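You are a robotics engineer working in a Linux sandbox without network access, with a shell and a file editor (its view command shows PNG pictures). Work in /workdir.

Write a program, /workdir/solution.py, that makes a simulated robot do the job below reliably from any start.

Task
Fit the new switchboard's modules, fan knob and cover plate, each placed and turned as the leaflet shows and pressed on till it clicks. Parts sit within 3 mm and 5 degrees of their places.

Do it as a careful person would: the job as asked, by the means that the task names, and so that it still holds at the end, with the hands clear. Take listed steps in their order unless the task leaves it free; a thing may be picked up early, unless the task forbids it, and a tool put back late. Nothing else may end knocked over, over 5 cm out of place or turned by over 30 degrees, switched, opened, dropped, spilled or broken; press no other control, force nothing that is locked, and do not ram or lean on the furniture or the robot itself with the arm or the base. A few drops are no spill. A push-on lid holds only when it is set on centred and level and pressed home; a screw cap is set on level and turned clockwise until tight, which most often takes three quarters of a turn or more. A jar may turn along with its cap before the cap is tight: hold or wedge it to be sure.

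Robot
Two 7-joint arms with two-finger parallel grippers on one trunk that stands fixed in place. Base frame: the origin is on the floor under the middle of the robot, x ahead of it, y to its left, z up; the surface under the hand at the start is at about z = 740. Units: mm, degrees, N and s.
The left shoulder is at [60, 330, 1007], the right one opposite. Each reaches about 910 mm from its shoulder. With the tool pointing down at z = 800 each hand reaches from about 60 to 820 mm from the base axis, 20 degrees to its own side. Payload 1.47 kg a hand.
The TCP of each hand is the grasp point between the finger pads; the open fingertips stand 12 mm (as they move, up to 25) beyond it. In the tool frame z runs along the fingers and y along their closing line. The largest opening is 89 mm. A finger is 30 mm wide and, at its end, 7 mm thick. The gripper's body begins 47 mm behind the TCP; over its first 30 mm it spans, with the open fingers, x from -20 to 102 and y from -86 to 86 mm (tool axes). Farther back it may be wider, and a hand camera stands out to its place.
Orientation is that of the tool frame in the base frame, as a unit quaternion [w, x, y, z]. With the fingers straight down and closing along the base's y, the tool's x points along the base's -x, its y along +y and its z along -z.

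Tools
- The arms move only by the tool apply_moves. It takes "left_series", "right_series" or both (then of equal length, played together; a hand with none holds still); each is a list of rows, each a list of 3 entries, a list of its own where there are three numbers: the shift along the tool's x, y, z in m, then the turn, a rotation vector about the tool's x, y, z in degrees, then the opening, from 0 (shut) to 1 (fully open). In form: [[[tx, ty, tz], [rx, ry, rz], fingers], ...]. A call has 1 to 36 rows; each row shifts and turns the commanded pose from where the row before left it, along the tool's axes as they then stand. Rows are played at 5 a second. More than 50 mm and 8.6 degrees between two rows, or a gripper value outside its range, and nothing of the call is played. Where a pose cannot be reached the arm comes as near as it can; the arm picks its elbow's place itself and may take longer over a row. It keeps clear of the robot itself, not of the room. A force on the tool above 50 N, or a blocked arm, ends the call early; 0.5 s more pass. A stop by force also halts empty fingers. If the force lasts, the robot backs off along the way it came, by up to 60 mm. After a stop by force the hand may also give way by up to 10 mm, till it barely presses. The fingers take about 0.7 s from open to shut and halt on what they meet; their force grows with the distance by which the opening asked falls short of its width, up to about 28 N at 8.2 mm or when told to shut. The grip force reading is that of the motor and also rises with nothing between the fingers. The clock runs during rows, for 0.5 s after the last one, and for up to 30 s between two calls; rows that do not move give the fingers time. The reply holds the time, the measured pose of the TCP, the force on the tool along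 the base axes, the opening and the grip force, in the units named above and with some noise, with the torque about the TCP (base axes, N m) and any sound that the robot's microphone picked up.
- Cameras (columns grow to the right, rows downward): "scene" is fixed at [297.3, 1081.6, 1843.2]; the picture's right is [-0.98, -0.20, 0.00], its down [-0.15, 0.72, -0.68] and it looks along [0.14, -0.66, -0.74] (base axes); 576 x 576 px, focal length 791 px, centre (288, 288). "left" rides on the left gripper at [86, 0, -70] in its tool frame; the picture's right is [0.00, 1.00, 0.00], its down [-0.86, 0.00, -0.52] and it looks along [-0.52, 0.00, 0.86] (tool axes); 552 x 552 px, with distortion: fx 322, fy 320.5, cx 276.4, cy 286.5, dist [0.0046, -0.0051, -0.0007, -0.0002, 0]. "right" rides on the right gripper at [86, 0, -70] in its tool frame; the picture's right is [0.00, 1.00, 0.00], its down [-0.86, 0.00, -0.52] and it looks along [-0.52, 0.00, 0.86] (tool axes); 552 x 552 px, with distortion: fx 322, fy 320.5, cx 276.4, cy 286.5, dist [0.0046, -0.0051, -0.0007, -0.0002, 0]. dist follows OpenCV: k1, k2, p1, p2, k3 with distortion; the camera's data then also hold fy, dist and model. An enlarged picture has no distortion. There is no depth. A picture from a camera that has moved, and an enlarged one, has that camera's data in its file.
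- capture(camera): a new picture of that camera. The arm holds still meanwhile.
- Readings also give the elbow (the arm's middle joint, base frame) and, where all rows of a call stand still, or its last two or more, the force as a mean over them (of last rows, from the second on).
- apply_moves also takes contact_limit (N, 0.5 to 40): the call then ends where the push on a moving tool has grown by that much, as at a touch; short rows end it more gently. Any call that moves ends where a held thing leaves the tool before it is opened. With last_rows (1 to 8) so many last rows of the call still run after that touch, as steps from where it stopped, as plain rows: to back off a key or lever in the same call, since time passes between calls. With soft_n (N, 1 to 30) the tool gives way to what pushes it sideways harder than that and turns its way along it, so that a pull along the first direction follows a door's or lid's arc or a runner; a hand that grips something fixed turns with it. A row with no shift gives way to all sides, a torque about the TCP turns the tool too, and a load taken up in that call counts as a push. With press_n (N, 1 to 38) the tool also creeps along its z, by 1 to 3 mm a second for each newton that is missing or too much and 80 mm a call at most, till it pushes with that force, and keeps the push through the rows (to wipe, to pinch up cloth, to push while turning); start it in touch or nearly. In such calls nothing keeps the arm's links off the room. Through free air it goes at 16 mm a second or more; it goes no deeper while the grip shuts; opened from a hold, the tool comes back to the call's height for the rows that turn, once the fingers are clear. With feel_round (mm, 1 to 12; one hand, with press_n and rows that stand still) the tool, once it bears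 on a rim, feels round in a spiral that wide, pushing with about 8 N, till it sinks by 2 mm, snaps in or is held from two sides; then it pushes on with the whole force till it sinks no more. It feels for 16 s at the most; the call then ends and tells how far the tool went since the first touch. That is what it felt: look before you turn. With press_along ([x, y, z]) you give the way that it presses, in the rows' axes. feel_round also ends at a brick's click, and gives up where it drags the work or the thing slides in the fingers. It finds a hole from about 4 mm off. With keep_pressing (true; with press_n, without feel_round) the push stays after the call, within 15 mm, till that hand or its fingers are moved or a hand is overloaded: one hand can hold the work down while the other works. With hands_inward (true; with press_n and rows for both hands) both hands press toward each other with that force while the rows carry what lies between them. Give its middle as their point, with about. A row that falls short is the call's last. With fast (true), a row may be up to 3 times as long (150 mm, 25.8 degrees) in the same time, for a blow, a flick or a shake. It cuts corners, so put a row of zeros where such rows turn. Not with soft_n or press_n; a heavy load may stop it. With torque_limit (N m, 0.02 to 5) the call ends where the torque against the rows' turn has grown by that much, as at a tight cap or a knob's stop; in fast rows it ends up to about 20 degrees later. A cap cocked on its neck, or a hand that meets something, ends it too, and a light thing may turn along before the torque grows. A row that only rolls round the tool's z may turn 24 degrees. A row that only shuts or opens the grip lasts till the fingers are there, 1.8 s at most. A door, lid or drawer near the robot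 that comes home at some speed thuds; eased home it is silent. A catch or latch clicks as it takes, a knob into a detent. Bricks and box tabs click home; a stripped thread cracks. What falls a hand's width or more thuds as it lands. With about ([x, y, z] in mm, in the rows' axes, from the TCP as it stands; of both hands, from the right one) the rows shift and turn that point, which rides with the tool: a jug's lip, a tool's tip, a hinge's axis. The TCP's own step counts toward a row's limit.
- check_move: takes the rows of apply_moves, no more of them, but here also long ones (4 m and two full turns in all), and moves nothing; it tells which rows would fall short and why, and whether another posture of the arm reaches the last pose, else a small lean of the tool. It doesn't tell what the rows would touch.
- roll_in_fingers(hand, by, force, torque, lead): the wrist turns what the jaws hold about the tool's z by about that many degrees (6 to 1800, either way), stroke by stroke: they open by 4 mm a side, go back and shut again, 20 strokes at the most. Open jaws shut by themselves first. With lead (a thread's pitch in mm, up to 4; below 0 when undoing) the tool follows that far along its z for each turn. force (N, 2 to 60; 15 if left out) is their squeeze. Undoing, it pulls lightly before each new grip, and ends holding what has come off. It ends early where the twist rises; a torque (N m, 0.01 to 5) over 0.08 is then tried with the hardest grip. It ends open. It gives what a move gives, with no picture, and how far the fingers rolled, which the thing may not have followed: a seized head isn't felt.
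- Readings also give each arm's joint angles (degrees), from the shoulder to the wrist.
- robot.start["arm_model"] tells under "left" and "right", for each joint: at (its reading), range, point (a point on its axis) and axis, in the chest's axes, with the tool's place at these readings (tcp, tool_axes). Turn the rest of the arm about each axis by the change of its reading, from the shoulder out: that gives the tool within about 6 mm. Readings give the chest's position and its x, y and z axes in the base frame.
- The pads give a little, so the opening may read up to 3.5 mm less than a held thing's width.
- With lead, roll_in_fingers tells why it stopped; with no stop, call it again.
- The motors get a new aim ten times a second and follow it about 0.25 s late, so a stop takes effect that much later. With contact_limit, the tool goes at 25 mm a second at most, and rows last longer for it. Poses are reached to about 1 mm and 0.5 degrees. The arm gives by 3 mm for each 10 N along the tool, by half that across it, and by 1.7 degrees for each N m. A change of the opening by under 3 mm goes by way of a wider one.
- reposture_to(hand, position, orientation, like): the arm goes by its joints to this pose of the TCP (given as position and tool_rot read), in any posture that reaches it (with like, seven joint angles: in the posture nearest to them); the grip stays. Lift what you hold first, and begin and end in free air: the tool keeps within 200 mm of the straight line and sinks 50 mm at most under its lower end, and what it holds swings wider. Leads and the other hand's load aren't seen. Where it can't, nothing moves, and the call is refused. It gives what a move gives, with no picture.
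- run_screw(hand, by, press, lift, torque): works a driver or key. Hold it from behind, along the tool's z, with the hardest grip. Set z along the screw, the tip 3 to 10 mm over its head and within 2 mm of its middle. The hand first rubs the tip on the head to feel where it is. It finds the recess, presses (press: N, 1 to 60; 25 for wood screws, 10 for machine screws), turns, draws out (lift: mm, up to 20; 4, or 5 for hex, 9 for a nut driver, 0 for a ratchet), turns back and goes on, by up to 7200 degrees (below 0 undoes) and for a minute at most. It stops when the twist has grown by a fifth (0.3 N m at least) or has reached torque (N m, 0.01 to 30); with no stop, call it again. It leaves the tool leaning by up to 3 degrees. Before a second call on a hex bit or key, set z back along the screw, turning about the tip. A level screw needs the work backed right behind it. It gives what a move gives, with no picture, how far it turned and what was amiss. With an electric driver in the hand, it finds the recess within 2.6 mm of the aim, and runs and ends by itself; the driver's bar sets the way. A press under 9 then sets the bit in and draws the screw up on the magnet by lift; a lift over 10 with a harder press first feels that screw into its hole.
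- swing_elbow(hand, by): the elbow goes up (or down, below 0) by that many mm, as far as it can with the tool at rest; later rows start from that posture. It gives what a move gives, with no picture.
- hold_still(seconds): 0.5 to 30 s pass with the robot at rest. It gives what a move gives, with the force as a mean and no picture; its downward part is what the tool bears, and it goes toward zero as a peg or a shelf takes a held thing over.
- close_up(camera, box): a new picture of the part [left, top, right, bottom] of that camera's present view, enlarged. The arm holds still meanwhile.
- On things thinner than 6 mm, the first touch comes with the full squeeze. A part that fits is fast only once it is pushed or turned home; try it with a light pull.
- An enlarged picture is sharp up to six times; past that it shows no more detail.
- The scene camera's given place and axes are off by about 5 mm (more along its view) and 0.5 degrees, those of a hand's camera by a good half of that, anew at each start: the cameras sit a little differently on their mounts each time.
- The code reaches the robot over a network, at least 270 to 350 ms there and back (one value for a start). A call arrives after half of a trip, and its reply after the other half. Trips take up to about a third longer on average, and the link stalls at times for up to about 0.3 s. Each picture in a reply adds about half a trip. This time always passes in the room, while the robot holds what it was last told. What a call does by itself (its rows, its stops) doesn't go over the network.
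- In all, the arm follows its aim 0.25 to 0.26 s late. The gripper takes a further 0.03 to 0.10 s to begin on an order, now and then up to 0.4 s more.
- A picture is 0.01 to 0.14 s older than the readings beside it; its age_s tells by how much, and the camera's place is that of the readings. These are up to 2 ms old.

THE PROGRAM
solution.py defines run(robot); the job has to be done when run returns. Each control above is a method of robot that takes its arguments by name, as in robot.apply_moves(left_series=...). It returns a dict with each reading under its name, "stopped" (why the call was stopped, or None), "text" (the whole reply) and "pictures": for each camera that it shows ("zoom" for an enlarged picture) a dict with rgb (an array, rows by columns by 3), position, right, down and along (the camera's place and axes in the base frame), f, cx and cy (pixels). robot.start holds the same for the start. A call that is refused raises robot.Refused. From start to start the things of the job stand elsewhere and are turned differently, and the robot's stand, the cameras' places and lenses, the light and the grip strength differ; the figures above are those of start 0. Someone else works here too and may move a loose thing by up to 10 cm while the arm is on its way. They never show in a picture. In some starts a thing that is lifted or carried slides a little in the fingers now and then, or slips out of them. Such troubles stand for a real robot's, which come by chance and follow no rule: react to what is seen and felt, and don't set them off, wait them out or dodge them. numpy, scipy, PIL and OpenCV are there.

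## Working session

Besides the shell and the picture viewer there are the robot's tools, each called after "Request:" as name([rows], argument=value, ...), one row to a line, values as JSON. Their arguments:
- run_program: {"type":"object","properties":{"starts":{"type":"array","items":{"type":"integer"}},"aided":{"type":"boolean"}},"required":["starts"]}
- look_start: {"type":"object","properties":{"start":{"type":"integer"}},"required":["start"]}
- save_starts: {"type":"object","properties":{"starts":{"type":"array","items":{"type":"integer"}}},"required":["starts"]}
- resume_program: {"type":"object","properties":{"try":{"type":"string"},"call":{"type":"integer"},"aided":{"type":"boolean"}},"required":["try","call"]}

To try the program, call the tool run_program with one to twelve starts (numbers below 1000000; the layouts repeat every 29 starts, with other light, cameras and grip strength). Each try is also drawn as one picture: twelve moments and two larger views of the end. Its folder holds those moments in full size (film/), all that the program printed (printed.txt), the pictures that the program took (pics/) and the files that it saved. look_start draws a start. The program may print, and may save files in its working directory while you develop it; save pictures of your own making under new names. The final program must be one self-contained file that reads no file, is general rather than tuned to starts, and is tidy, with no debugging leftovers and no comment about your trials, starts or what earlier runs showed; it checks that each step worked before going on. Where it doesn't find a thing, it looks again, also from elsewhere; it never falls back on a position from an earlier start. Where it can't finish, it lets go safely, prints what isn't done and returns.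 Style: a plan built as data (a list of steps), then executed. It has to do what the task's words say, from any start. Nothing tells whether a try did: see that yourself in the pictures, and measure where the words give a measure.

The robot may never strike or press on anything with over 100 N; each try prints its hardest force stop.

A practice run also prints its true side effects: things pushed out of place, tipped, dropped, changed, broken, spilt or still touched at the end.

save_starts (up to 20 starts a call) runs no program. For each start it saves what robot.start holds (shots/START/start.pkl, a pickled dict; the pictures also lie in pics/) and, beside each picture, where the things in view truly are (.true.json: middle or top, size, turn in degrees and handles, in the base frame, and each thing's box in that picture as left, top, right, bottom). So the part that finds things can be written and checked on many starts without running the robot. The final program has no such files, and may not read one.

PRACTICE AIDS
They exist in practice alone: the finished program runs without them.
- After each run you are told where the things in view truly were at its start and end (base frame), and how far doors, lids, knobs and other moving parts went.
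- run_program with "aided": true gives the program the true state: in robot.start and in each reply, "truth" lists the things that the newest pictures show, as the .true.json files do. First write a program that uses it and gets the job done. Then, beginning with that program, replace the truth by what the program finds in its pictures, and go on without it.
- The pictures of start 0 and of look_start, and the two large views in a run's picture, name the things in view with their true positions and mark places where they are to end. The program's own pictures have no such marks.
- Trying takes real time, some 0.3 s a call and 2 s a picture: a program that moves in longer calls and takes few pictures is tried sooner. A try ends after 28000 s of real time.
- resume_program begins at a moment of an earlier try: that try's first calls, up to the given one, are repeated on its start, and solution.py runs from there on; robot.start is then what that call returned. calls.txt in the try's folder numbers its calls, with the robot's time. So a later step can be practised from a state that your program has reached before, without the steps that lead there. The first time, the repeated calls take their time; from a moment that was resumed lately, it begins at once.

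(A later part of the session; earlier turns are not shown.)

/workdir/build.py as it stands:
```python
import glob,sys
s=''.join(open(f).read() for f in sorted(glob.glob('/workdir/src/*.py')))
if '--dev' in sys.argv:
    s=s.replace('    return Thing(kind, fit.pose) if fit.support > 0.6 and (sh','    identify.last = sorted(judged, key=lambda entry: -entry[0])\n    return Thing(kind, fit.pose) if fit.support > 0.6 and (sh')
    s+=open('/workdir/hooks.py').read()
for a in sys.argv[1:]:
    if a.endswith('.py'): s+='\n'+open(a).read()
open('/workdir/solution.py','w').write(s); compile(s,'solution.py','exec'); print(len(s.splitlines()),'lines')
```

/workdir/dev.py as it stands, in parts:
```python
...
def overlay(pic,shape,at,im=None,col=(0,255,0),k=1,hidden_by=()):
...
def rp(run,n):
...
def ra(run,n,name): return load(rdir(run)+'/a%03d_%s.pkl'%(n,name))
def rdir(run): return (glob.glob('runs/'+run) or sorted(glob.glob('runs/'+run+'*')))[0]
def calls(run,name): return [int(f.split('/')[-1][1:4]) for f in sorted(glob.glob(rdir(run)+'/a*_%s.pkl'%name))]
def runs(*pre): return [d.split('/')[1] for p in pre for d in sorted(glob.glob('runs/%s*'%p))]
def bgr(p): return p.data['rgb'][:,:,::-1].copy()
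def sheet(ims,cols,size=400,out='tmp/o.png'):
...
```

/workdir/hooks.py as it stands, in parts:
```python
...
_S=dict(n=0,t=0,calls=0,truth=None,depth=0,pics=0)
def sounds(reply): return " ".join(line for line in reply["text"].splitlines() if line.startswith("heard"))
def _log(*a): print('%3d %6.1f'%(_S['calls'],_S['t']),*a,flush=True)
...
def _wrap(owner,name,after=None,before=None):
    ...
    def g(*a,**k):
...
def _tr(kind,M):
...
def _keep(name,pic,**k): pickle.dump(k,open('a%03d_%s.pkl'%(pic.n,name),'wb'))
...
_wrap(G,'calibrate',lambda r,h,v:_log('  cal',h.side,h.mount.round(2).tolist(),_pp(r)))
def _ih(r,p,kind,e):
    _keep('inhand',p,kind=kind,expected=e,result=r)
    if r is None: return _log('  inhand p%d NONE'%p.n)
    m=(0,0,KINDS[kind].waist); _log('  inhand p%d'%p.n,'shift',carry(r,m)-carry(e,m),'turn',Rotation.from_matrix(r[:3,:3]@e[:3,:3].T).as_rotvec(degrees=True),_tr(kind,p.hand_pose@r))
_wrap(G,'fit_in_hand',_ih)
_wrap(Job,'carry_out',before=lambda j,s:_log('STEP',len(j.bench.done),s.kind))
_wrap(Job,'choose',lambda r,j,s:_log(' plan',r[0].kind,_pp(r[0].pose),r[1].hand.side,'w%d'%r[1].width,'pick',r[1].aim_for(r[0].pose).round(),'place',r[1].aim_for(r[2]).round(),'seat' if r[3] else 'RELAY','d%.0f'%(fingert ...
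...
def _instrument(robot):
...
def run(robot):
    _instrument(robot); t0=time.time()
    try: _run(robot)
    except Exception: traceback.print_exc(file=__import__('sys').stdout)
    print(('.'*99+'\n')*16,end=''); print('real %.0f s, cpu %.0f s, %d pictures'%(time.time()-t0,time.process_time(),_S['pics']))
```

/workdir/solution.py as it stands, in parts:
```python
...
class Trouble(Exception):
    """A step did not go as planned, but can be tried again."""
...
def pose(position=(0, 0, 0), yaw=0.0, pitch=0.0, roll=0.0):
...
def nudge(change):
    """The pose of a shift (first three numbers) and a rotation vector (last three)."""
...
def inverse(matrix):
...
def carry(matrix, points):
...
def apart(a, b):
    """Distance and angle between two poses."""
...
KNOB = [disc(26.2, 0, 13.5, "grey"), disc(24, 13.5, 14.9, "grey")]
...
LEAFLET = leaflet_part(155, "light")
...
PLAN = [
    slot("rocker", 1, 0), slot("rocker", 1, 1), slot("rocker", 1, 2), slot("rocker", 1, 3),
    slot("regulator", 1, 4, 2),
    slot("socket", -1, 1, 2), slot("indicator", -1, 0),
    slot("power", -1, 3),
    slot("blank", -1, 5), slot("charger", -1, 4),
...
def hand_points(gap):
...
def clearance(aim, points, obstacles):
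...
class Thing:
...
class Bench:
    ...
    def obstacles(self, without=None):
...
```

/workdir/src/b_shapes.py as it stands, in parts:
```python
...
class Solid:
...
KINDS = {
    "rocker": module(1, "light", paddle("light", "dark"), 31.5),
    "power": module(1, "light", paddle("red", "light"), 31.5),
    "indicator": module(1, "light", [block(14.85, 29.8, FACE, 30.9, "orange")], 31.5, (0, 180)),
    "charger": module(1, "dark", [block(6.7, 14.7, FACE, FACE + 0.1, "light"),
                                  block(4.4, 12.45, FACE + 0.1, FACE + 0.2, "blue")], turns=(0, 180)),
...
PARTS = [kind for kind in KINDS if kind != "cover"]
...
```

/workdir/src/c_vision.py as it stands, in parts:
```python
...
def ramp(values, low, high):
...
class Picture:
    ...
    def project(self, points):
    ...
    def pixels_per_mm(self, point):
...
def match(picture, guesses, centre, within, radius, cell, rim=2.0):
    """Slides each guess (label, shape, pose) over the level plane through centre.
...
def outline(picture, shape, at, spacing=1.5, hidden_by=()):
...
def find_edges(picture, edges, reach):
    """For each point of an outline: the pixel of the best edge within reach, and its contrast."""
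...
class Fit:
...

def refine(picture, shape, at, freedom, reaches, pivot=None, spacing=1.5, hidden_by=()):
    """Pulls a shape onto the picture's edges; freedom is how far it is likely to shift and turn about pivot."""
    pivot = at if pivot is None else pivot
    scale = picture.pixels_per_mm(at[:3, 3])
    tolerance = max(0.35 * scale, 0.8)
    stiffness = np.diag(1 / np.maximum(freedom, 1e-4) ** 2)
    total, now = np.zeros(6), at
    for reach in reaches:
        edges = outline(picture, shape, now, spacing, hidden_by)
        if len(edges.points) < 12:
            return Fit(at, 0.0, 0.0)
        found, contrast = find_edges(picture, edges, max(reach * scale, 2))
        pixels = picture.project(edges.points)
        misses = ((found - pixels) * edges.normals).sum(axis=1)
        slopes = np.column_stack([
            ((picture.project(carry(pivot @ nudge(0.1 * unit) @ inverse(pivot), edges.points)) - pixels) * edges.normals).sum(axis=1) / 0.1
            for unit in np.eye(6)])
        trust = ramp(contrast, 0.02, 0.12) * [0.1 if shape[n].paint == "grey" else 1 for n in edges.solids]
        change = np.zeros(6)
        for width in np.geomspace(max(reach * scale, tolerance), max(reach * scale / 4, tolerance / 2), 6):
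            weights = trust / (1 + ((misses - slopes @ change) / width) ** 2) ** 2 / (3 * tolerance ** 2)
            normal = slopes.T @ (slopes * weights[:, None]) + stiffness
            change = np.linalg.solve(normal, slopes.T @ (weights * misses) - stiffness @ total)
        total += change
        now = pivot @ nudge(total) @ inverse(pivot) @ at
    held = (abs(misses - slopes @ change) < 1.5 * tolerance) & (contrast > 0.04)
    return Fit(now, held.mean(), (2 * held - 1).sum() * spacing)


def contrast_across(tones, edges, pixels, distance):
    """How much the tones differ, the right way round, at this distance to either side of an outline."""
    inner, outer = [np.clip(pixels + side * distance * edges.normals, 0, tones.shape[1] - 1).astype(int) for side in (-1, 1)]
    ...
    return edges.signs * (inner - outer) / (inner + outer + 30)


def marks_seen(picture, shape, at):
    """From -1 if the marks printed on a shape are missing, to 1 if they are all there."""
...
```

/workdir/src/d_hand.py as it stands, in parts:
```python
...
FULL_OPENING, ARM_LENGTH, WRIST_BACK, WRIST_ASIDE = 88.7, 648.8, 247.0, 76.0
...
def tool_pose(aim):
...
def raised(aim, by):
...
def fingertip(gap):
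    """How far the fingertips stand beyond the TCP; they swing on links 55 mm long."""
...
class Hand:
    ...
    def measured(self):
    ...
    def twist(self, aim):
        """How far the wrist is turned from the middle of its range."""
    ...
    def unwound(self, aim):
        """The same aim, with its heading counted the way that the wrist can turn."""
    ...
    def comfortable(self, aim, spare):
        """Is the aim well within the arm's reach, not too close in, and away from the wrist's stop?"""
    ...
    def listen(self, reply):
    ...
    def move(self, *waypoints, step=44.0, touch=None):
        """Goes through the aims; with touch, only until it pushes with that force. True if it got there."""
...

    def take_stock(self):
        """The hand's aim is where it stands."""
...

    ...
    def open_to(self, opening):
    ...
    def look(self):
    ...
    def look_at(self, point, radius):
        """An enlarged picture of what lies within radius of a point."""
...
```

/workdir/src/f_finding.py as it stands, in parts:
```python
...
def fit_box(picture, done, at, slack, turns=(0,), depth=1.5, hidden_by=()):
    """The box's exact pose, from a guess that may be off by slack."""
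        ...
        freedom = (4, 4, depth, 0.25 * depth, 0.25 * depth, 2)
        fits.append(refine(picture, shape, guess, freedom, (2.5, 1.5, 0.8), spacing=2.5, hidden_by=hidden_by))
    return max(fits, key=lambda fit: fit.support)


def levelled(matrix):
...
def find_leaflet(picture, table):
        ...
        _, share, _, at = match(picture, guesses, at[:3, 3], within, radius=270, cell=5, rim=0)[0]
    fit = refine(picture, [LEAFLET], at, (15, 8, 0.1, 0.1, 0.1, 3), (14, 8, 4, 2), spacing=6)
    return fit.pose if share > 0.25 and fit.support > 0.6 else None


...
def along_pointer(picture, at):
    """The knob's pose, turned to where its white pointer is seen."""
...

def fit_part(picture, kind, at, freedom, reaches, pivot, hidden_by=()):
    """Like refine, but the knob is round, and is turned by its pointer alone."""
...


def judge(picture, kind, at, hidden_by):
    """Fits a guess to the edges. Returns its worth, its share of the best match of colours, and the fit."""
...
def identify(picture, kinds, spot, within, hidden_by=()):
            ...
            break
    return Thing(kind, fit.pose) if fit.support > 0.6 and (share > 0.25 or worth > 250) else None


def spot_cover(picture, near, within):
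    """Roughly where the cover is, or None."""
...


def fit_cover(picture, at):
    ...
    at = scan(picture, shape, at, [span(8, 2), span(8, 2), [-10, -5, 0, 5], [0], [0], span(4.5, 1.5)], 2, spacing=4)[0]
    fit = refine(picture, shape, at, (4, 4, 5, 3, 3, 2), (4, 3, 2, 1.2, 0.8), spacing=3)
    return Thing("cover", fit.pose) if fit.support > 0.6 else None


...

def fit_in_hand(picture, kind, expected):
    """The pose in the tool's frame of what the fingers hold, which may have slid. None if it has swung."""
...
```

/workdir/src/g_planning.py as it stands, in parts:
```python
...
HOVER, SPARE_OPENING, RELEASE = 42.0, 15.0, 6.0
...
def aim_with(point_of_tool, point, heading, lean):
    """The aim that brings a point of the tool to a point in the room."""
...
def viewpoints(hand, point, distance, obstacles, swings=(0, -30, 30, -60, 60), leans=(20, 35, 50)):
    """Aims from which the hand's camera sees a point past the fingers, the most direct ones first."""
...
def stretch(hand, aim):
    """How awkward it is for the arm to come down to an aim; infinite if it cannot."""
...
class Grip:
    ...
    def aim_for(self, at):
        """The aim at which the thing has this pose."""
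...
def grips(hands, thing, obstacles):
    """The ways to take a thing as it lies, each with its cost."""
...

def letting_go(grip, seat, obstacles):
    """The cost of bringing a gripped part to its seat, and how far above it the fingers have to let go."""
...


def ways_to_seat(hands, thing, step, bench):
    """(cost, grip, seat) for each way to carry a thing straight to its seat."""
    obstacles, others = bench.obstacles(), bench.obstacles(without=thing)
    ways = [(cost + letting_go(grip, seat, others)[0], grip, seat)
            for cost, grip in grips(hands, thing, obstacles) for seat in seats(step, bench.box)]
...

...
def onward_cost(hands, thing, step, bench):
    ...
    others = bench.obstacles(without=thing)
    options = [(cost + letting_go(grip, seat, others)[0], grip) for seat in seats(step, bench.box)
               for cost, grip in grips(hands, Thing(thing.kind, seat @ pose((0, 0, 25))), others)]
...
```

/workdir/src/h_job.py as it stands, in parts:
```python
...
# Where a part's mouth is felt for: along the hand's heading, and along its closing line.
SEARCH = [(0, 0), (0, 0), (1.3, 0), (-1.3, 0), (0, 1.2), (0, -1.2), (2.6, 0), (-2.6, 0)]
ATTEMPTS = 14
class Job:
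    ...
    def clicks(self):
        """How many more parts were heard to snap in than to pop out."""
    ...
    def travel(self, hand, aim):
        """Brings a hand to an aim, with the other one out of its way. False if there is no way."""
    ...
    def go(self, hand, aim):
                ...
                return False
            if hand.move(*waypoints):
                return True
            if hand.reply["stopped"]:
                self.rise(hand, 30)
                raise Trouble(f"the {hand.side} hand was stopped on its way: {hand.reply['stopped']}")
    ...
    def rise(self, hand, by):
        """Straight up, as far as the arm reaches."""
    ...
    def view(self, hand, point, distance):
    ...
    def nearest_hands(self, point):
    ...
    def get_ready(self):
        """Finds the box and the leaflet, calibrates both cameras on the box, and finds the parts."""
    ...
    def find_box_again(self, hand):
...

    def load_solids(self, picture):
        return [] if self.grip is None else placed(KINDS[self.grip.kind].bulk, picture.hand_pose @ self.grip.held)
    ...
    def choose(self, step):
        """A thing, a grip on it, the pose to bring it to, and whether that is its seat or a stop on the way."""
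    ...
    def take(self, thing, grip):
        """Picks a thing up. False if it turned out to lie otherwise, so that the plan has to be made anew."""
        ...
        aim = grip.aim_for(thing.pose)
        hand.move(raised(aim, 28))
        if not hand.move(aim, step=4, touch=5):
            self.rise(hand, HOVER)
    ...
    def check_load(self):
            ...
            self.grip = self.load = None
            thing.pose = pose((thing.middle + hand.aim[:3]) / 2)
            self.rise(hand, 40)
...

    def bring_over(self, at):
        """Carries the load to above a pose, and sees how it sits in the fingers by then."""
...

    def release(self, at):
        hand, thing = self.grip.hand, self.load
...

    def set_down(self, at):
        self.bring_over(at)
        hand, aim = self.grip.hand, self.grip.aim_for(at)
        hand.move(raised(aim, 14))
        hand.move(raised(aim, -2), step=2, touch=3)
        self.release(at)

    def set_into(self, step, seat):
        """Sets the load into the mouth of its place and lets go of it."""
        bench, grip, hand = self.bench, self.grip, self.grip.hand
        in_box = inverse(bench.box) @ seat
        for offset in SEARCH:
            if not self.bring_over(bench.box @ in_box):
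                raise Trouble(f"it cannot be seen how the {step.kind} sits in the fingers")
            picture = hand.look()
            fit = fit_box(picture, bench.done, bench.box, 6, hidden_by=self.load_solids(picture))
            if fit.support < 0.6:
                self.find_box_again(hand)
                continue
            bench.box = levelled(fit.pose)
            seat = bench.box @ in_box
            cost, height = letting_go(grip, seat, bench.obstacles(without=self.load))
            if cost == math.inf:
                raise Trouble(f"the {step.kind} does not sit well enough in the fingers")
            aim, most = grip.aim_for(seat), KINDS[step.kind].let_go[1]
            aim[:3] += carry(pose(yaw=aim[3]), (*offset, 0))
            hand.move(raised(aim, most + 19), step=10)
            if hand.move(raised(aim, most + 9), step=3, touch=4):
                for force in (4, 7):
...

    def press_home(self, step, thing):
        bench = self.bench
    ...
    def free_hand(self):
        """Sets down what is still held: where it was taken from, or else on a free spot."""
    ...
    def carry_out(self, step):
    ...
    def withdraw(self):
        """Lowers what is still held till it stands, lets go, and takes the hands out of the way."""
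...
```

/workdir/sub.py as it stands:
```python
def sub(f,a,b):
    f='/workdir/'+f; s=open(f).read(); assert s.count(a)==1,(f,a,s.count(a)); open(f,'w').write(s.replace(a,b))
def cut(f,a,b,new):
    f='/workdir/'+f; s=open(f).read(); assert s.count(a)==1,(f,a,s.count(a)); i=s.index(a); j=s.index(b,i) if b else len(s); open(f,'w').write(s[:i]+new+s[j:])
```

```bash
cd /workdir; cat > tmp/w11.py <<'EOF'
from dev import *
import re
good=[];bad=[]
for run in runs('021'):
  for l in open(rdir(run)+'/printed.txt'):
    m=re.search(r'identify p(\d+) \[(.*?)\] (\w+) \[(.*?)\] y(\S+) t(\S+) (\w+) w(\S+) sh(\S+) sup(\S+)\s+\| err \[(.*?)\] y(\S+) tilt(\d+)',l)
    if not m: continue
    n=int(m[1]); e=np.array(m[11].split(),float); a=ra(run,n,'identify')
    r=(run[4:],n,a['within'],m[3],m[7],float(m[6]),int(m[8]),float(m[9]),float(m[10]),int(m[13]),e.round())
    (good if np.linalg.norm(e)<4 and int(m[13])<10 and float(m[6])<10 else bad).append(r)
print(len(good),len(bad))
for r in good:
    if r[7]<0.55 or r[8]<0.78: print('weak',*r)
for r in bad:
    if '44' not in r[0] or r[1]<72: print('bad',*r)
EOF
./py tmp/w11.py
```

```text
184 33
weak start31 16 18 knob knob 0.0 165 0.41 0.76 0 [ 0. -0.  1.]
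weak start31 23 18 blank blank 0.0 227 0.75 0.73 0 [1. 0. 0.]
weak start31 24 18 charger charger 0.0 265 0.84 0.73 0 [-1. -0.  1.]
weak start31 58 12 blank blank 0.0 251 0.21 0.97 0 [ 0. -0.  0.]
weak start31 66 12 knob knob 0.0 193 0.71 0.72 0 [-0. -0.  1.]
weak start40 22 18 rocker rocker 0.0 308 0.9 0.74 0 [ 0. -0. -0.]
weak start40 25 18 power power 0.0 348 0.08 0.84 0 [-0. -0.  0.]
weak start42 15 18 power power 0.0 425 0.16 0.95 0 [-0.  0.  1.]
weak start42 16 18 knob knob 0.0 175 0.53 0.97 0 [-0.  0.  1.]
weak start42 73 12 knob knob 0.0 194 0.78 0.75 0 [ 1. -1.  1.]
weak start47 18 18 knob knob 0.0 199 0.87 0.67 0 [1. 0. 1.]
weak start53 15 18 charger charger 0.0 238 0.45 0.82 0 [1. 1. 0.]
weak start53 16 18 rocker rocker 0.0 173 0.28 0.99 0 [-0.  1.  0.]
weak start53 17 18 indicator indicator 0.0 254 0.54 0.99 0 [0. 1. 0.]
weak start53 25 18 knob knob 0.0 205 0.84 0.72 0 [-1.  0.  1.]
weak start53 62 12 knob knob 0.0 207 0.81 0.77 0 [-0.  0.  1.]
weak start62 25 18 knob knob 0.0 211 0.81 0.76 0 [ 1. -1.  1.]
weak start62 30 18 rocker rocker 0.0 312 0.9 0.75 0 [ 0. -1. -0.]
bad start30 20 18 None knob 85.7 -90 -0.57 0.22 0 [189. 430.  10.]
bad start30 21 18 None knob 86.0 -118 -0.51 0.12 0 [226. 463.  11.]
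bad start30 27 18 charger charger 89.4 141 0.65 0.61 0 [ 16. -15.  12.]
bad start30 57 12 None knob 83.0 -174 -1.25 0.0 0 [ 87. 163.   7.]
bad start30 61 18 None charger 83.2 170 0.7 0.6 0 [6. 6. 7.]
bad start30 71 18 None charger 92.2 112 0.65 0.45 0 [16. 11. 12.]
bad start30 74 18 None charger 81.0 135 0.66 0.54 0 [ 14. -10.  10.]
bad start30 80 18 charger charger 87.9 197 0.63 0.63 0 [15.  0.  0.]
bad start30 83 18 None charger 92.4 116 0.66 0.46 0 [16. 11. 12.]
bad start30 86 18 charger charger 175.4 153 0.5 0.71 0 [14.  0.  3.]
bad start40 14 18 None blank 0.0 73 0.52 0.48 0 [105. 288.   1.]
bad start40 42 12 charger charger 176.6 234 0.67 0.89 0 [ 259. -411.    3.]
bad start44 15 18 None knob 86.3 -134 -0.7 0.09 0 [-196.  788.   10.]
bad start44 16 18 None knob 82.0 -57 -0.31 0.1 0 [-235.  761.   10.]
bad start44 71 18 None charger 179.2 45 0.07 0.7 0 [ -20. -102.  -34.]
bad start47 16 18 power power 85.7 357 0.78 0.83 85 [1. 2. 1.]
bad start62 16 18 None knob 83.5 -91 -0.8 0.12 0 [199. 619.  11.]
bad start62 27 18 None knob 0.0 -38 -0.6 0.31 0 [ 61. 125.   5.]
bad start62 28 12 None knob 83.0 -171 -1.27 0.0 0 [225.  32.  11.]
bad start62 57 12 rocker rocker 86.6 402 0.86 0.92 85 [0. 0. 1.]
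bad start62 140 12 blank blank 86.8 323 0.89 0.91 0 [114. 389.  -4.]
bad start62 161 12 rocker rocker 86.6 324 0.92 0.73 85 [ 0. -0.  1.]
```

```bash
cd /workdir; cat > tmp/w12.py <<'EOF'
from dev import *
ims=[]
for run,n in (('30',27),('30',80),('30',20),('40',42),('40',14),('44',15),('62',140),('47',16)):
    p=rp('021_start'+run,n); a=ra('021_start'+run,n,'identify'); im=bgr(p)
    if a['result']: im=overlay(p,KINDS[a['result'][0]].shape,a['result'][1])
    ims.append(im)
sheet(ims,4,300)
EOF
./py tmp/w12.py; ./lg 021_start30 0 60 | grep -i charger
```

```text
 40 73.8 identify p14 [506. -156. 740.] charger [498.3 -159.4 740. ] y0.9 t0.0 charger w503 sh0.88 sup0.97 | err [0.3 0.6 0. ] y-0.1 tilt0
 59 119.2 identify p27 [532. -173. 744.] charger [529. -175.9 766.3] y-93.6 t89.4 charger w141 sh0.65 sup0.61 | err [16. -15. 11.5] y-94.6 tilt0
```

View /workdir/tmp/o.png

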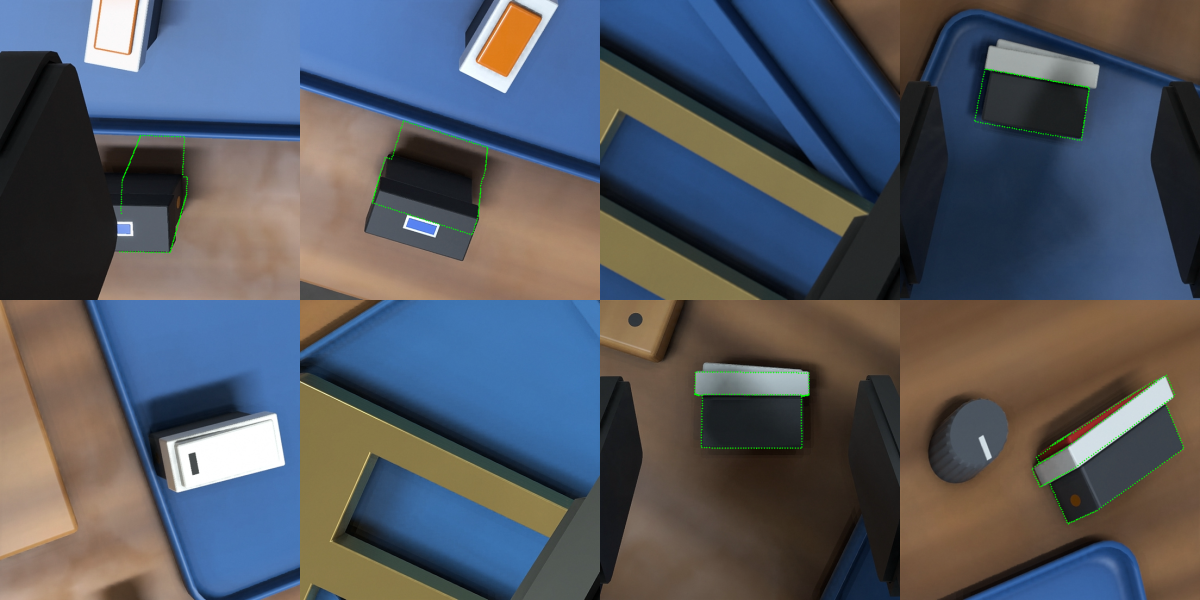

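```bash
cd /workdir; cp -r src tmp/src_021
cat > tmp/e1.py <<'EOF'
from sub import *
cut('src/c_vision.py','def refine(picture','def contrast_across','''def misfits(picture, shape, at, pivot, reach, spacing, hidden_by):
    """A row for each point of an outline: its miss, tolerance, contrast and weight, and how it moves with the pose."""
    edges, scale = outline(picture, shape, at, spacing, hidden_by), picture.pixels_per_mm(at[:3, 3])
    if len(edges.points) < 12:
        return np.zeros((0, 10))
    found, contrast = find_edges(picture, edges, max(reach * scale, 2))
    pixels = picture.project(edges.points)
    moved = [picture.project(carry(pivot @ nudge(0.1 * unit) @ inverse(pivot), edges.points)) for unit in np.eye(6)]
    miss, *slopes = [((other - pixels) * edges.normals).sum(axis=1) / scale for other in [found] + moved]
    weight = ramp(contrast, 0.02, 0.12) * [0.1 if shape[n].paint == "grey" else 1 for n in edges.solids]
    return np.column_stack([miss, np.full(len(miss), max(0.35, 0.8 / scale)), contrast, weight, 10 * np.transpose(slopes)])


def refine(pictures, shape, at, freedom, reaches, pivot=None, spacing=1.5, hidden_by=()):
    """Pulls a shape onto the pictures' edges; freedom is how far it is likely to shift and turn about pivot."""
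    pivot = at if pivot is None else pivot
    stiffness = np.diag(1 / np.maximum(freedom, 1e-4) ** 2)
    total, now = np.zeros(6), at
    for reach in reaches:
        rows = np.concatenate([misfits(picture, shape, now, pivot, reach, spacing, hidden_by) for picture in pictures])
        if not len(rows):
            return Fit(at, 0.0, 0.0)
        (misses, tolerance, contrast, trust), slopes = rows[:, :4].T, rows[:, 4:]
        change = np.zeros(6)
        for width in np.geomspace(np.maximum(reach, tolerance), np.maximum(reach / 4, tolerance / 2), 6):
            weights = trust / (1 + ((misses - slopes @ change) / width) ** 2) ** 2 / (3 * tolerance ** 2)
            normal = slopes.T @ (slopes * weights[:, None]) + stiffness
            change = np.linalg.solve(normal, slopes.T @ (weights * misses) - stiffness @ total)
        total += change
        now = pivot @ nudge(total) @ inverse(pivot) @ at
    held = (abs(misses - slopes @ change) < 1.5 * tolerance) & (contrast > 0.04)
    return Fit(now, held.mean(), (2 * held - 1).sum() * spacing / len(pictures))


''')
f='src/f_finding.py'
sub(f,'fits.append(refine(picture, shape','fits.append(refine([picture], shape')
sub(f,'fit = refine(picture, [LEAFLET]','fit = refine([picture], [LEAFLET]')
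sub(f,'fit = refine(picture, shape, at, (4, 4, 5','fit = refine([picture], shape, at, (4, 4, 5')
cut(f,'def fit_part(picture','def spot_cover','''def judge(pictures, kind, at, freedom, hidden_by=()):
    """Fits a guess to the edges. Returns its worth, its share of the best match of colours, and the fit."""
    shape, pivot = KINDS[kind].shape, pose(carry(at, (0, 0, KINDS[kind].waist)))
    pointer_shows = kind == "knob" and at[2, 2] > 0.9
    if pointer_shows:
        at = along_pointer(pictures[0], refine(pictures, KNOB, at, freedom, (3, 2), pivot).pose)
    fit = refine(pictures, shape, at, freedom, (3, 2, 1.2, 0.7), pivot, 1.2, hidden_by)
    if pointer_shows:
        fit.pose = along_pointer(pictures[0], fit.pose)
    area, share = np.mean([match(picture, [(kind, shape, fit.pose)], pivot[:3, 3], 0, radius=44, cell=0.8)[0][:2]
                           for picture in pictures], axis=0)
    marks = np.mean([marks_seen(picture, shape, fit.pose) for picture in pictures])
    return fit.evidence + area / 8 + 80 * marks, share, fit


def identify(picture, kinds, spot, within):
    """The part that stands upright near a spot on the table, or None."""
    guesses = [(kind, KINDS[kind].shape, pose(spot, yaw)) for kind in kinds for yaw in range(0, 360, 15)]
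    chosen = []
    for _, _, kind, at in match(picture, guesses, spot + (0, 0, 22), within, radius=44, cell=1.5):
        if len(chosen) < 14 and not any(kind == rival and apart(at, other)[1] < 40 for rival, other in chosen):
            chosen.append((kind, at))
    judged = [(*judge([picture], kind, at, (3, 3, 1.5, 0.05, 0.05, 6)), kind) for kind, at in chosen]
    worth, share, fit, kind = max(judged, key=lambda entry: entry[0])
    return Thing(kind, fit.pose) if fit.support > 0.6 and (share > 0.25 or worth > 250) else None


''')
cut(f,'def fit_in_hand',None,'')
s=open(f).read().rstrip('\n')+'\n'; open(f,'w').write(s+'\n\n')

f='src/g_planning.py'
cut(f,'def letting_go','def ways_to_seat','''def release_height(grip, seat, obstacles):
    """How far above its seat a part is when the fingers can go no lower; None if that is too high."""
    aim, (least, most) = grip.aim_for(seat), KINDS[grip.kind].let_go
    points = hand_points(round(grip.width + RELEASE))
    return next((height for height in range(least, most + 1) if clearance(raised(aim, height), points, obstacles) > 1.2), None)


def seating_cost(grip, seat, obstacles):
    cost = stretch(grip.hand, grip.aim_for(seat))
    height = release_height(grip, seat, obstacles) if cost < math.inf else None
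    return math.inf if height is None else cost + 0.15 * (height - KINDS[grip.kind].let_go[0])


''')
sub(f,'ways = [(cost + letting_go(grip, seat, others)[0], grip, seat)','ways = [(cost + seating_cost(grip, seat, others), grip, seat)')
sub(f,'options = [(cost + letting_go(grip, seat, others)[0], grip)','options = [(cost + seating_cost(grip, seat, others), grip)')

f='src/h_job.py'
cut(f,'    def bring_over','    def release','''    def bring_over(self, aim):
        arrived = self.travel(self.grip.hand, raised(aim, HOVER))
        self.check_load()
        if not arrived:
            raise Trouble(f"the {self.grip.kind} cannot be brought to its place")

''')
cut(f,'    def set_down','    def press_home','''    def set_down(self, at):
        hand, aim = self.grip.hand, self.grip.aim_for(at)
        self.bring_over(aim)
        if hand.move(raised(aim, 16), step=5, touch=4):
            hand.move(raised(aim, -2), step=2, touch=3)
        self.release(at)

    def set_into(self, step, seat):
        """Sets the load into the mouth of its place and lets go of it."""
        bench, grip, hand = self.bench, self.grip, self.grip.hand
        in_box, most = inverse(bench.box) @ seat, KINDS[step.kind].let_go[1]
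        for offset in SEARCH:
            self.bring_over(grip.aim_for(bench.box @ in_box))
            if not self.check_box(hand):
                continue
            seat = bench.box @ in_box
            aim, height = grip.aim_for(seat), release_height(grip, seat, bench.obstacles(without=self.load)) or most
            aim[:3] += carry(pose(yaw=aim[3]), (*offset, 0))
            if hand.move(raised(aim, most + 13), step=5, touch=4):
                hand.settle()
                for force in (4, 7):
                    if hand.move(raised(aim, height), step=2, touch=force) or hand.measured[2, 3] - aim[2] < height + 3:
                        self.check_load()
                        return self.release(seat)
            hand.move(raised(aim, HOVER), step=15)
        raise Trouble(f"the {step.kind} does not go into its place")

''')
sub(f,'''    def load_solids(''','''    def check_box(self, hand):
        """Takes the box's exact pose from where the hand is. False if it had to be looked for."""
        picture = hand.look()
        fit = fit_box(picture, self.bench.done, self.bench.box, 6, hidden_by=self.load_solids(picture))
        if fit.support < 0.6:
            self.find_box_again(hand)
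            return False
        self.bench.box = levelled(fit.pose)
        return True

    def load_solids(''')
sub(f,'''        hand.move(raised(aim, 28))
        if not hand.move(aim, step=4, touch=5):''','''        if not hand.move(aim, step=4, touch=5):''')
sub(f,'SEARCH = [(0, 0), (0, 0), (1.3, 0), (-1.3, 0), (0, 1.2), (0, -1.2), (2.6, 0), (-2.6, 0)]','SEARCH = [(0.3, 0), (1.5, 0), (-0.9, 0), (0.3, 1.2), (0.3, -1.2), (2.7, 0), (-2.1, 0)]')
sub(f,'''            if hand.move(*waypoints):
                return True
            if hand.reply["stopped"]:
''','''            if hand.move(*waypoints, step=26 if loaded else 44):
                return True
            if hand.reply["stopped"]:
                if loaded:
                    self.check_load()
''')
sub(f,'thing.pose = pose((thing.middle + hand.aim[:3]) / 2)','thing.pose = pose(hand.aim[:3])')
sub('src/d_hand.py','''    def take_stock(self):''','''    def settle(self):
        """Makes up for what the hand has missed its aim by, sideways."""
        for _ in range(2):
            if np.linalg.norm(self.measured[:2, 3] - self.aim[:2]) > 1.1:
                self.move(self.aim)

    def take_stock(self):''')
sub('hooks.py',"""def _ih(r,p,kind,e):
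    _keep('inhand',p,kind=kind,expected=e,result=r)
    if r is None: return _log('  inhand p%d NONE'%p.n)
    m=(0,0,KINDS[kind].waist); _log('  inhand p%d'%p.n,'shift',carry(r,m)-carry(e,m),'turn',Rotation.from_matrix(r[:3,:3]@e[:3,:3].T).as_rotvec(degrees=True),_tr(kind,p.hand_pose@r))
_wrap(G,'fit_in_hand',_ih)
""","""_wrap(Job,'check_box',lambda r,j,h:j.grip and _log('  inhand',_tr(j.grip.kind,h.measured@j.grip.held)))
_wrap(Hand,'settle',lambda r,h:_log('   settled',h.measured[:3,3]-h.aim[:3]))
def _state(j,s):
    b=j.bench; pickle.dump(dict(box=b.box,leaflet=b.leaflet,table=b.table,things=[(t.kind,t.pose) for t in b.things],trays=b.trays,done=len(b.done),edge=b.edge,maps=cv2.imencode('.png',b.wood+2*b.blue)[1],aims={k:h.aim for k,h in j.hands.items()}),open('s%04d.pkl'%_S['calls'],'wb'))
_wrap(Job,'choose',before=_state)
""")
sub('hooks.py',"('.'*99+'\\n')*16","('.'*99+'\\n')*23")
EOF
./py tmp/e1.py
cat > tmp/x4.py <<'EOF'
import random
def show(h,*names):
    h.look(); _log('   TRUTH',[(t['name'][:5],t['centre'],t['yaw'],t['tilt']) for t in _S['truth'] if any(n in t['name'] for n in names)])
def force(h):
    h.reply=h.listen(h.robot.hold_still(seconds=0.5)); return np.array(h.reply[h.side+'_contact_force'])
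def shots(job,point,tag):
    b=job.bench
    for hand in job.nearest_hands(point):
        hand.opening=FULL_OPENING
        options=list(viewpoints(hand,point,230,b.obstacles(),range(-75,76,25),(5,20,35,50))); P=[]
        while options and len(P)<3:
            nov=[min([apart(tool_pose(a),p.hand_pose)[1] for p in P] or [-abs(hand.twist(a))]) for a in options]
            if job.travel(hand,options.pop(int(np.argmax(nov)))): P.append(hand.look_at(point,130 if tag=='box' else 75))
        if P:
            _state(job,None); _log('SHOTS',tag,[p.n for p in P]); return P
def run(robot):
    _instrument(robot)
    try: exp(robot)
    except Exception: traceback.print_exc(file=__import__('sys').stdout)
    print(('.'*99+'\n')*26)
def exp(robot):
    job=Job(robot); job.get_ready(); b=job.bench; rnd=random.Random(int(b.box[0,3]*1000))
    for k in (3,4): job.carry_out(PLAN[k])
    step=PLAN[10]; job.tried=[]
    while True:
        thing,grip,at,seat=job.choose(step)
        if not job.take(thing,grip): continue
        if seat: job.set_into(step,at); break
        job.set_down(at)
    hand=grip.hand; g=grip.aim_for(thing.pose); top=carry(thing.pose,(0,0,15))
    def press(lean,f,st=2):
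        aim=hand.unwound(aim_with((-14 if lean else 0,0,fingertip(0)),top,g[3],lean)); n=len(job.sounds)
        if not hand.comfortable(raised(aim,26),5): return None
        hand.opening=0
        if not job.travel(hand,raised(aim,22)): return None
        hand.open_to(0); hand.move(raised(aim,9),step=3,touch=3); hand.move(raised(aim,-2-f),step=st,touch=f)
        _log('PRESS lean',lean,'F',f,'step',st,'above %.1f'%(hand.measured[2,3]-aim[2]),job.sounds[n:]); hand.move(raised(aim,22)); return ' '.join(job.sounds[n:])
    def pull(by):
        hand.opening=grip.width+10; job.travel(hand,raised(g,25)); hand.open_to(hand.opening); hand.move(raised(g,1.5),step=3,touch=4); n=len(job.sounds); hand.open_to(0)
        for k in range(2,by+2):
            hand.move(raised(g,k+.5)); _log('PULL',k,'%.1f'%(hand.measured[2,3]-g[2]),force(hand),hand.gap,job.sounds[n:]); n=len(job.sounds)
        show(hand,'knob','regul'); hand.open_to(grip.width+8); job.rise(hand,25); show(hand,'knob','regul')
    first=rnd.choice([(25,8),(35,8),(45,8),(25,3,1),(35,3,1),(45,3,1)])
    s=press(*first)
    if s is None: s=press(35,8)
    for a in ((15,14),(25,8),(25,14),(35,14),(45,14)):
        if 'pop' in (s or ''): break
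        s=press(*a)
    pull(7)
    for a in ((25,3,1),(25,8),(25,14)):
        press(*a)
        if job.clicks()>=3: break
    _log('CLICKS',job.clicks()); show(hand,'knob','regul')
    b.things.remove(thing); b.done.append(step)
    # drops
    for k,where in ((0,'table'),(5,'table'),(8,'table'),(7,'box'),(1,'box'),(9,'box')):
        try:
            things=[t for t in b.things if t.kind==PLAN[k].kind and t.upright]
            if not things: continue
            t=things[0]; cost,gr=min(grips(list(job.hands.values()),t,b.obstacles()),key=lambda o:o[0])
            if not job.take(t,gr): continue
            h=gr.hand
            for _ in range(12):
                a=h.aim.copy()
                if where=='box': a[:3]=carry(b.box,(rnd.uniform(-100,100),rnd.uniform(-60,60),rnd.uniform(55,75))); a[3]+=rnd.uniform(-40,40)
                else: a[:3]=(rnd.uniform(580,740),rnd.uniform(-380,-160),b.table+rnd.uniform(80,125))
                a=h.unwound(a)
                if h.comfortable(a,15) and job.travel(h,a): break
            h.opening=gr.width+14; h.move(h.aim+(rnd.uniform(-15,15),rnd.uniform(-40,40),0,0,0),step=14)
            job.grip=job.load=None; b.things.remove(t); job.rise(h,40); pt=np.r_[a[:2],b.table+15]
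            if where=='table':
                job.view(h,pt,380); h.look(); T=[u for u in _S['truth'] if t.kind in u['name']]
                pt=np.array(min(T,key=lambda u:np.linalg.norm(u['centre']-pt))['centre'])+(rnd.uniform(-8,8),rnd.uniform(-8,8),0)
            shots(job,b.box[:3,3] if where=='box' else pt,where)
            T=[u for u in _S['truth'] if t.kind in u['name']]
            u=min(T,key=lambda u:np.linalg.norm(u['centre']-pt)); _log('DROPPED',t.kind,where,'from',a.round(),u['centre'],u['yaw'],u['tilt'])
            b.things.append(Thing('regulator',pose(np.array(u['centre'])-(0,0,16))))
        except Exception as e: _log('EXC',repr(e)); job.free_hand()
    job.withdraw()
EOF
sed -i 's/    return Thing(kind, fit.pose) if fit.support > 0.6 and (sh/&/' build.py; python3 build.py --dev tmp/x4.py; python3 -m pyflakes solution.py 2>/dev/null | head; ./py tmp/plan.py 0 4; sed -n 1,30p tmp/w3.py
```

```text
1641 lines
0 [586.  72.] rock:l4/0 rock:l4/0 rock:r4/0 rock:r4/0 regu:r4/0 sock:r4/0 indi:r4/0 powe:r4/0 blan:r4/0 char:r4/0 knob:r2/0 cove:l2/0 8s
4 [733. 103.] rock:r4/34 rock:r2/12>l4/24 rock:r2/45>l4/11 rock:r4/0>l4/12 regu:r4/12 sock:r4/0>l4/12 indi:r2/12>l4/11 powe:r4/0>l4/0 blan:r4/24 char:l4/0 knob:r2/12s cove:l2/11s 17s
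# replays identify / inhand of a run:  w3.py RUN [n...]
from dev import *
run=sys.argv[1]; only=[int(a) for a in sys.argv[2:]]
def tr(p,kind,M):
    T=[t for t in p.truth or [] if kind in t['name'] and 'tray' not in t['name']]
    if not T: return ''
    t=min(T,key=lambda t:np.linalg.norm(t['centre']-M[:3,3])); c=carry(M,(0,0,t['size'][2]/2))
    return 'err %s y%.1f'%((c-t['centre']).round(1),wrap(yaw_of(M)-t['yaw']))
for f in sorted(glob.glob('runs/%s*/a*_identify.pkl'%run)+glob.glob('runs/%s*/a*_inhand.pkl'%run)):
    n=int(f.split('/')[-1][1:4])
    if only and n not in only: continue
    p=rp(run,n); a=load(f); t0=time.time()
    if 'inhand' in f:
        if a['kind']!='knob' and not only: continue
        r=fit_in_hand(p,a['kind'],a['expected']); print(n,'inhand',a['kind'],r is not None and tr(p,a['kind'],p.hand_pose@r)); continue
    r=identify(p,PARTS,a['spot'],a['within']); L=identify.last; w,sh,ft,k=L[0]
    riv=[e for e in L if e[3]!=k or min(apart(e[2].pose@pose(yaw=t),ft.pose)[1] for t in KINDS[k].turns)>30][:1]
    print(n,r and r.kind,'%s w%d sh%.2f sup%.2f m%.1f'%(k,w,sh,ft.support,marks_seen(p,KINDS[k].shape,ft.pose)),'| next',[(e[3],int(e[0])) for e in riv],tr(p,k,ft.pose) if r else '','%.1fs'%(time.time()-t0))
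```

```bash
cd /workdir; cat > tmp/w13.py <<'EOF'
from dev import *
for run in sys.argv[1:]:
  D=[]
  for n in calls(run,'identify'):
    p=rp(run,n); a=ra(run,n,'identify'); r=identify(p,PARTS,a['spot'],a['within']); o=a['result']
    if (r and r.kind)!=(o and o[0]): print(run,n,r and r.kind,o and o[0])
    elif r: D.append(min(apart(r.pose@pose(yaw=t),o[1]) for t in KINDS[r.kind].turns))
  print(run,len(D),np.max(D,axis=0))
  D=[]
  for n in calls(run,'box')[9:]:
    p=rp(run,n); a=ra(run,n,'box'); hid=[Solid(c[:,:2],c[:,2].min(),c[:,2].max(),None) for c in a['hidden']]
    f=fit_box(p,PLAN[:a['done']],a['at'],6,hidden_by=hid); D.append([*apart(f.pose,a['result']),-f.support])
  print(' box',np.max(D,axis=0))
EOF
(./py tmp/w13.py 021_start31 021_start40 > tmp/o1.txt 2>&1 &); ./py tmp/w13.py 021_start53 021_start47; sleep 5; cat tmp/o1.txt
```

```text
021_start53 24 [0.05 0.11]
 box [ 0.04  0.04 -0.87]
021_start47 16 None power
021_start47 18 [0.15 0.16]
 box [ 0.02  0.02 -0.87]
021_start31 58 None blank
021_start31 25 [0.13 0.09]
 box [ 0.02  0.02 -0.79]
021_start40 42 None charger
021_start40 16 [0.03 0.06]
 box [ 0.01  0.01 -0.88]
```

```bash
cd /workdir; ./py - <<'EOF'
from sub import *
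sub('src/f_finding.py','if fit.support > 0.6 and (share > 0.25 or worth > 250) else None','if fit.support > 0.6 and (share > 0.25 or worth > 250 or fit.support > 0.9) else None')
EOF
python3 build.py --dev tmp/x4.py
```

```text
1641 lines
```

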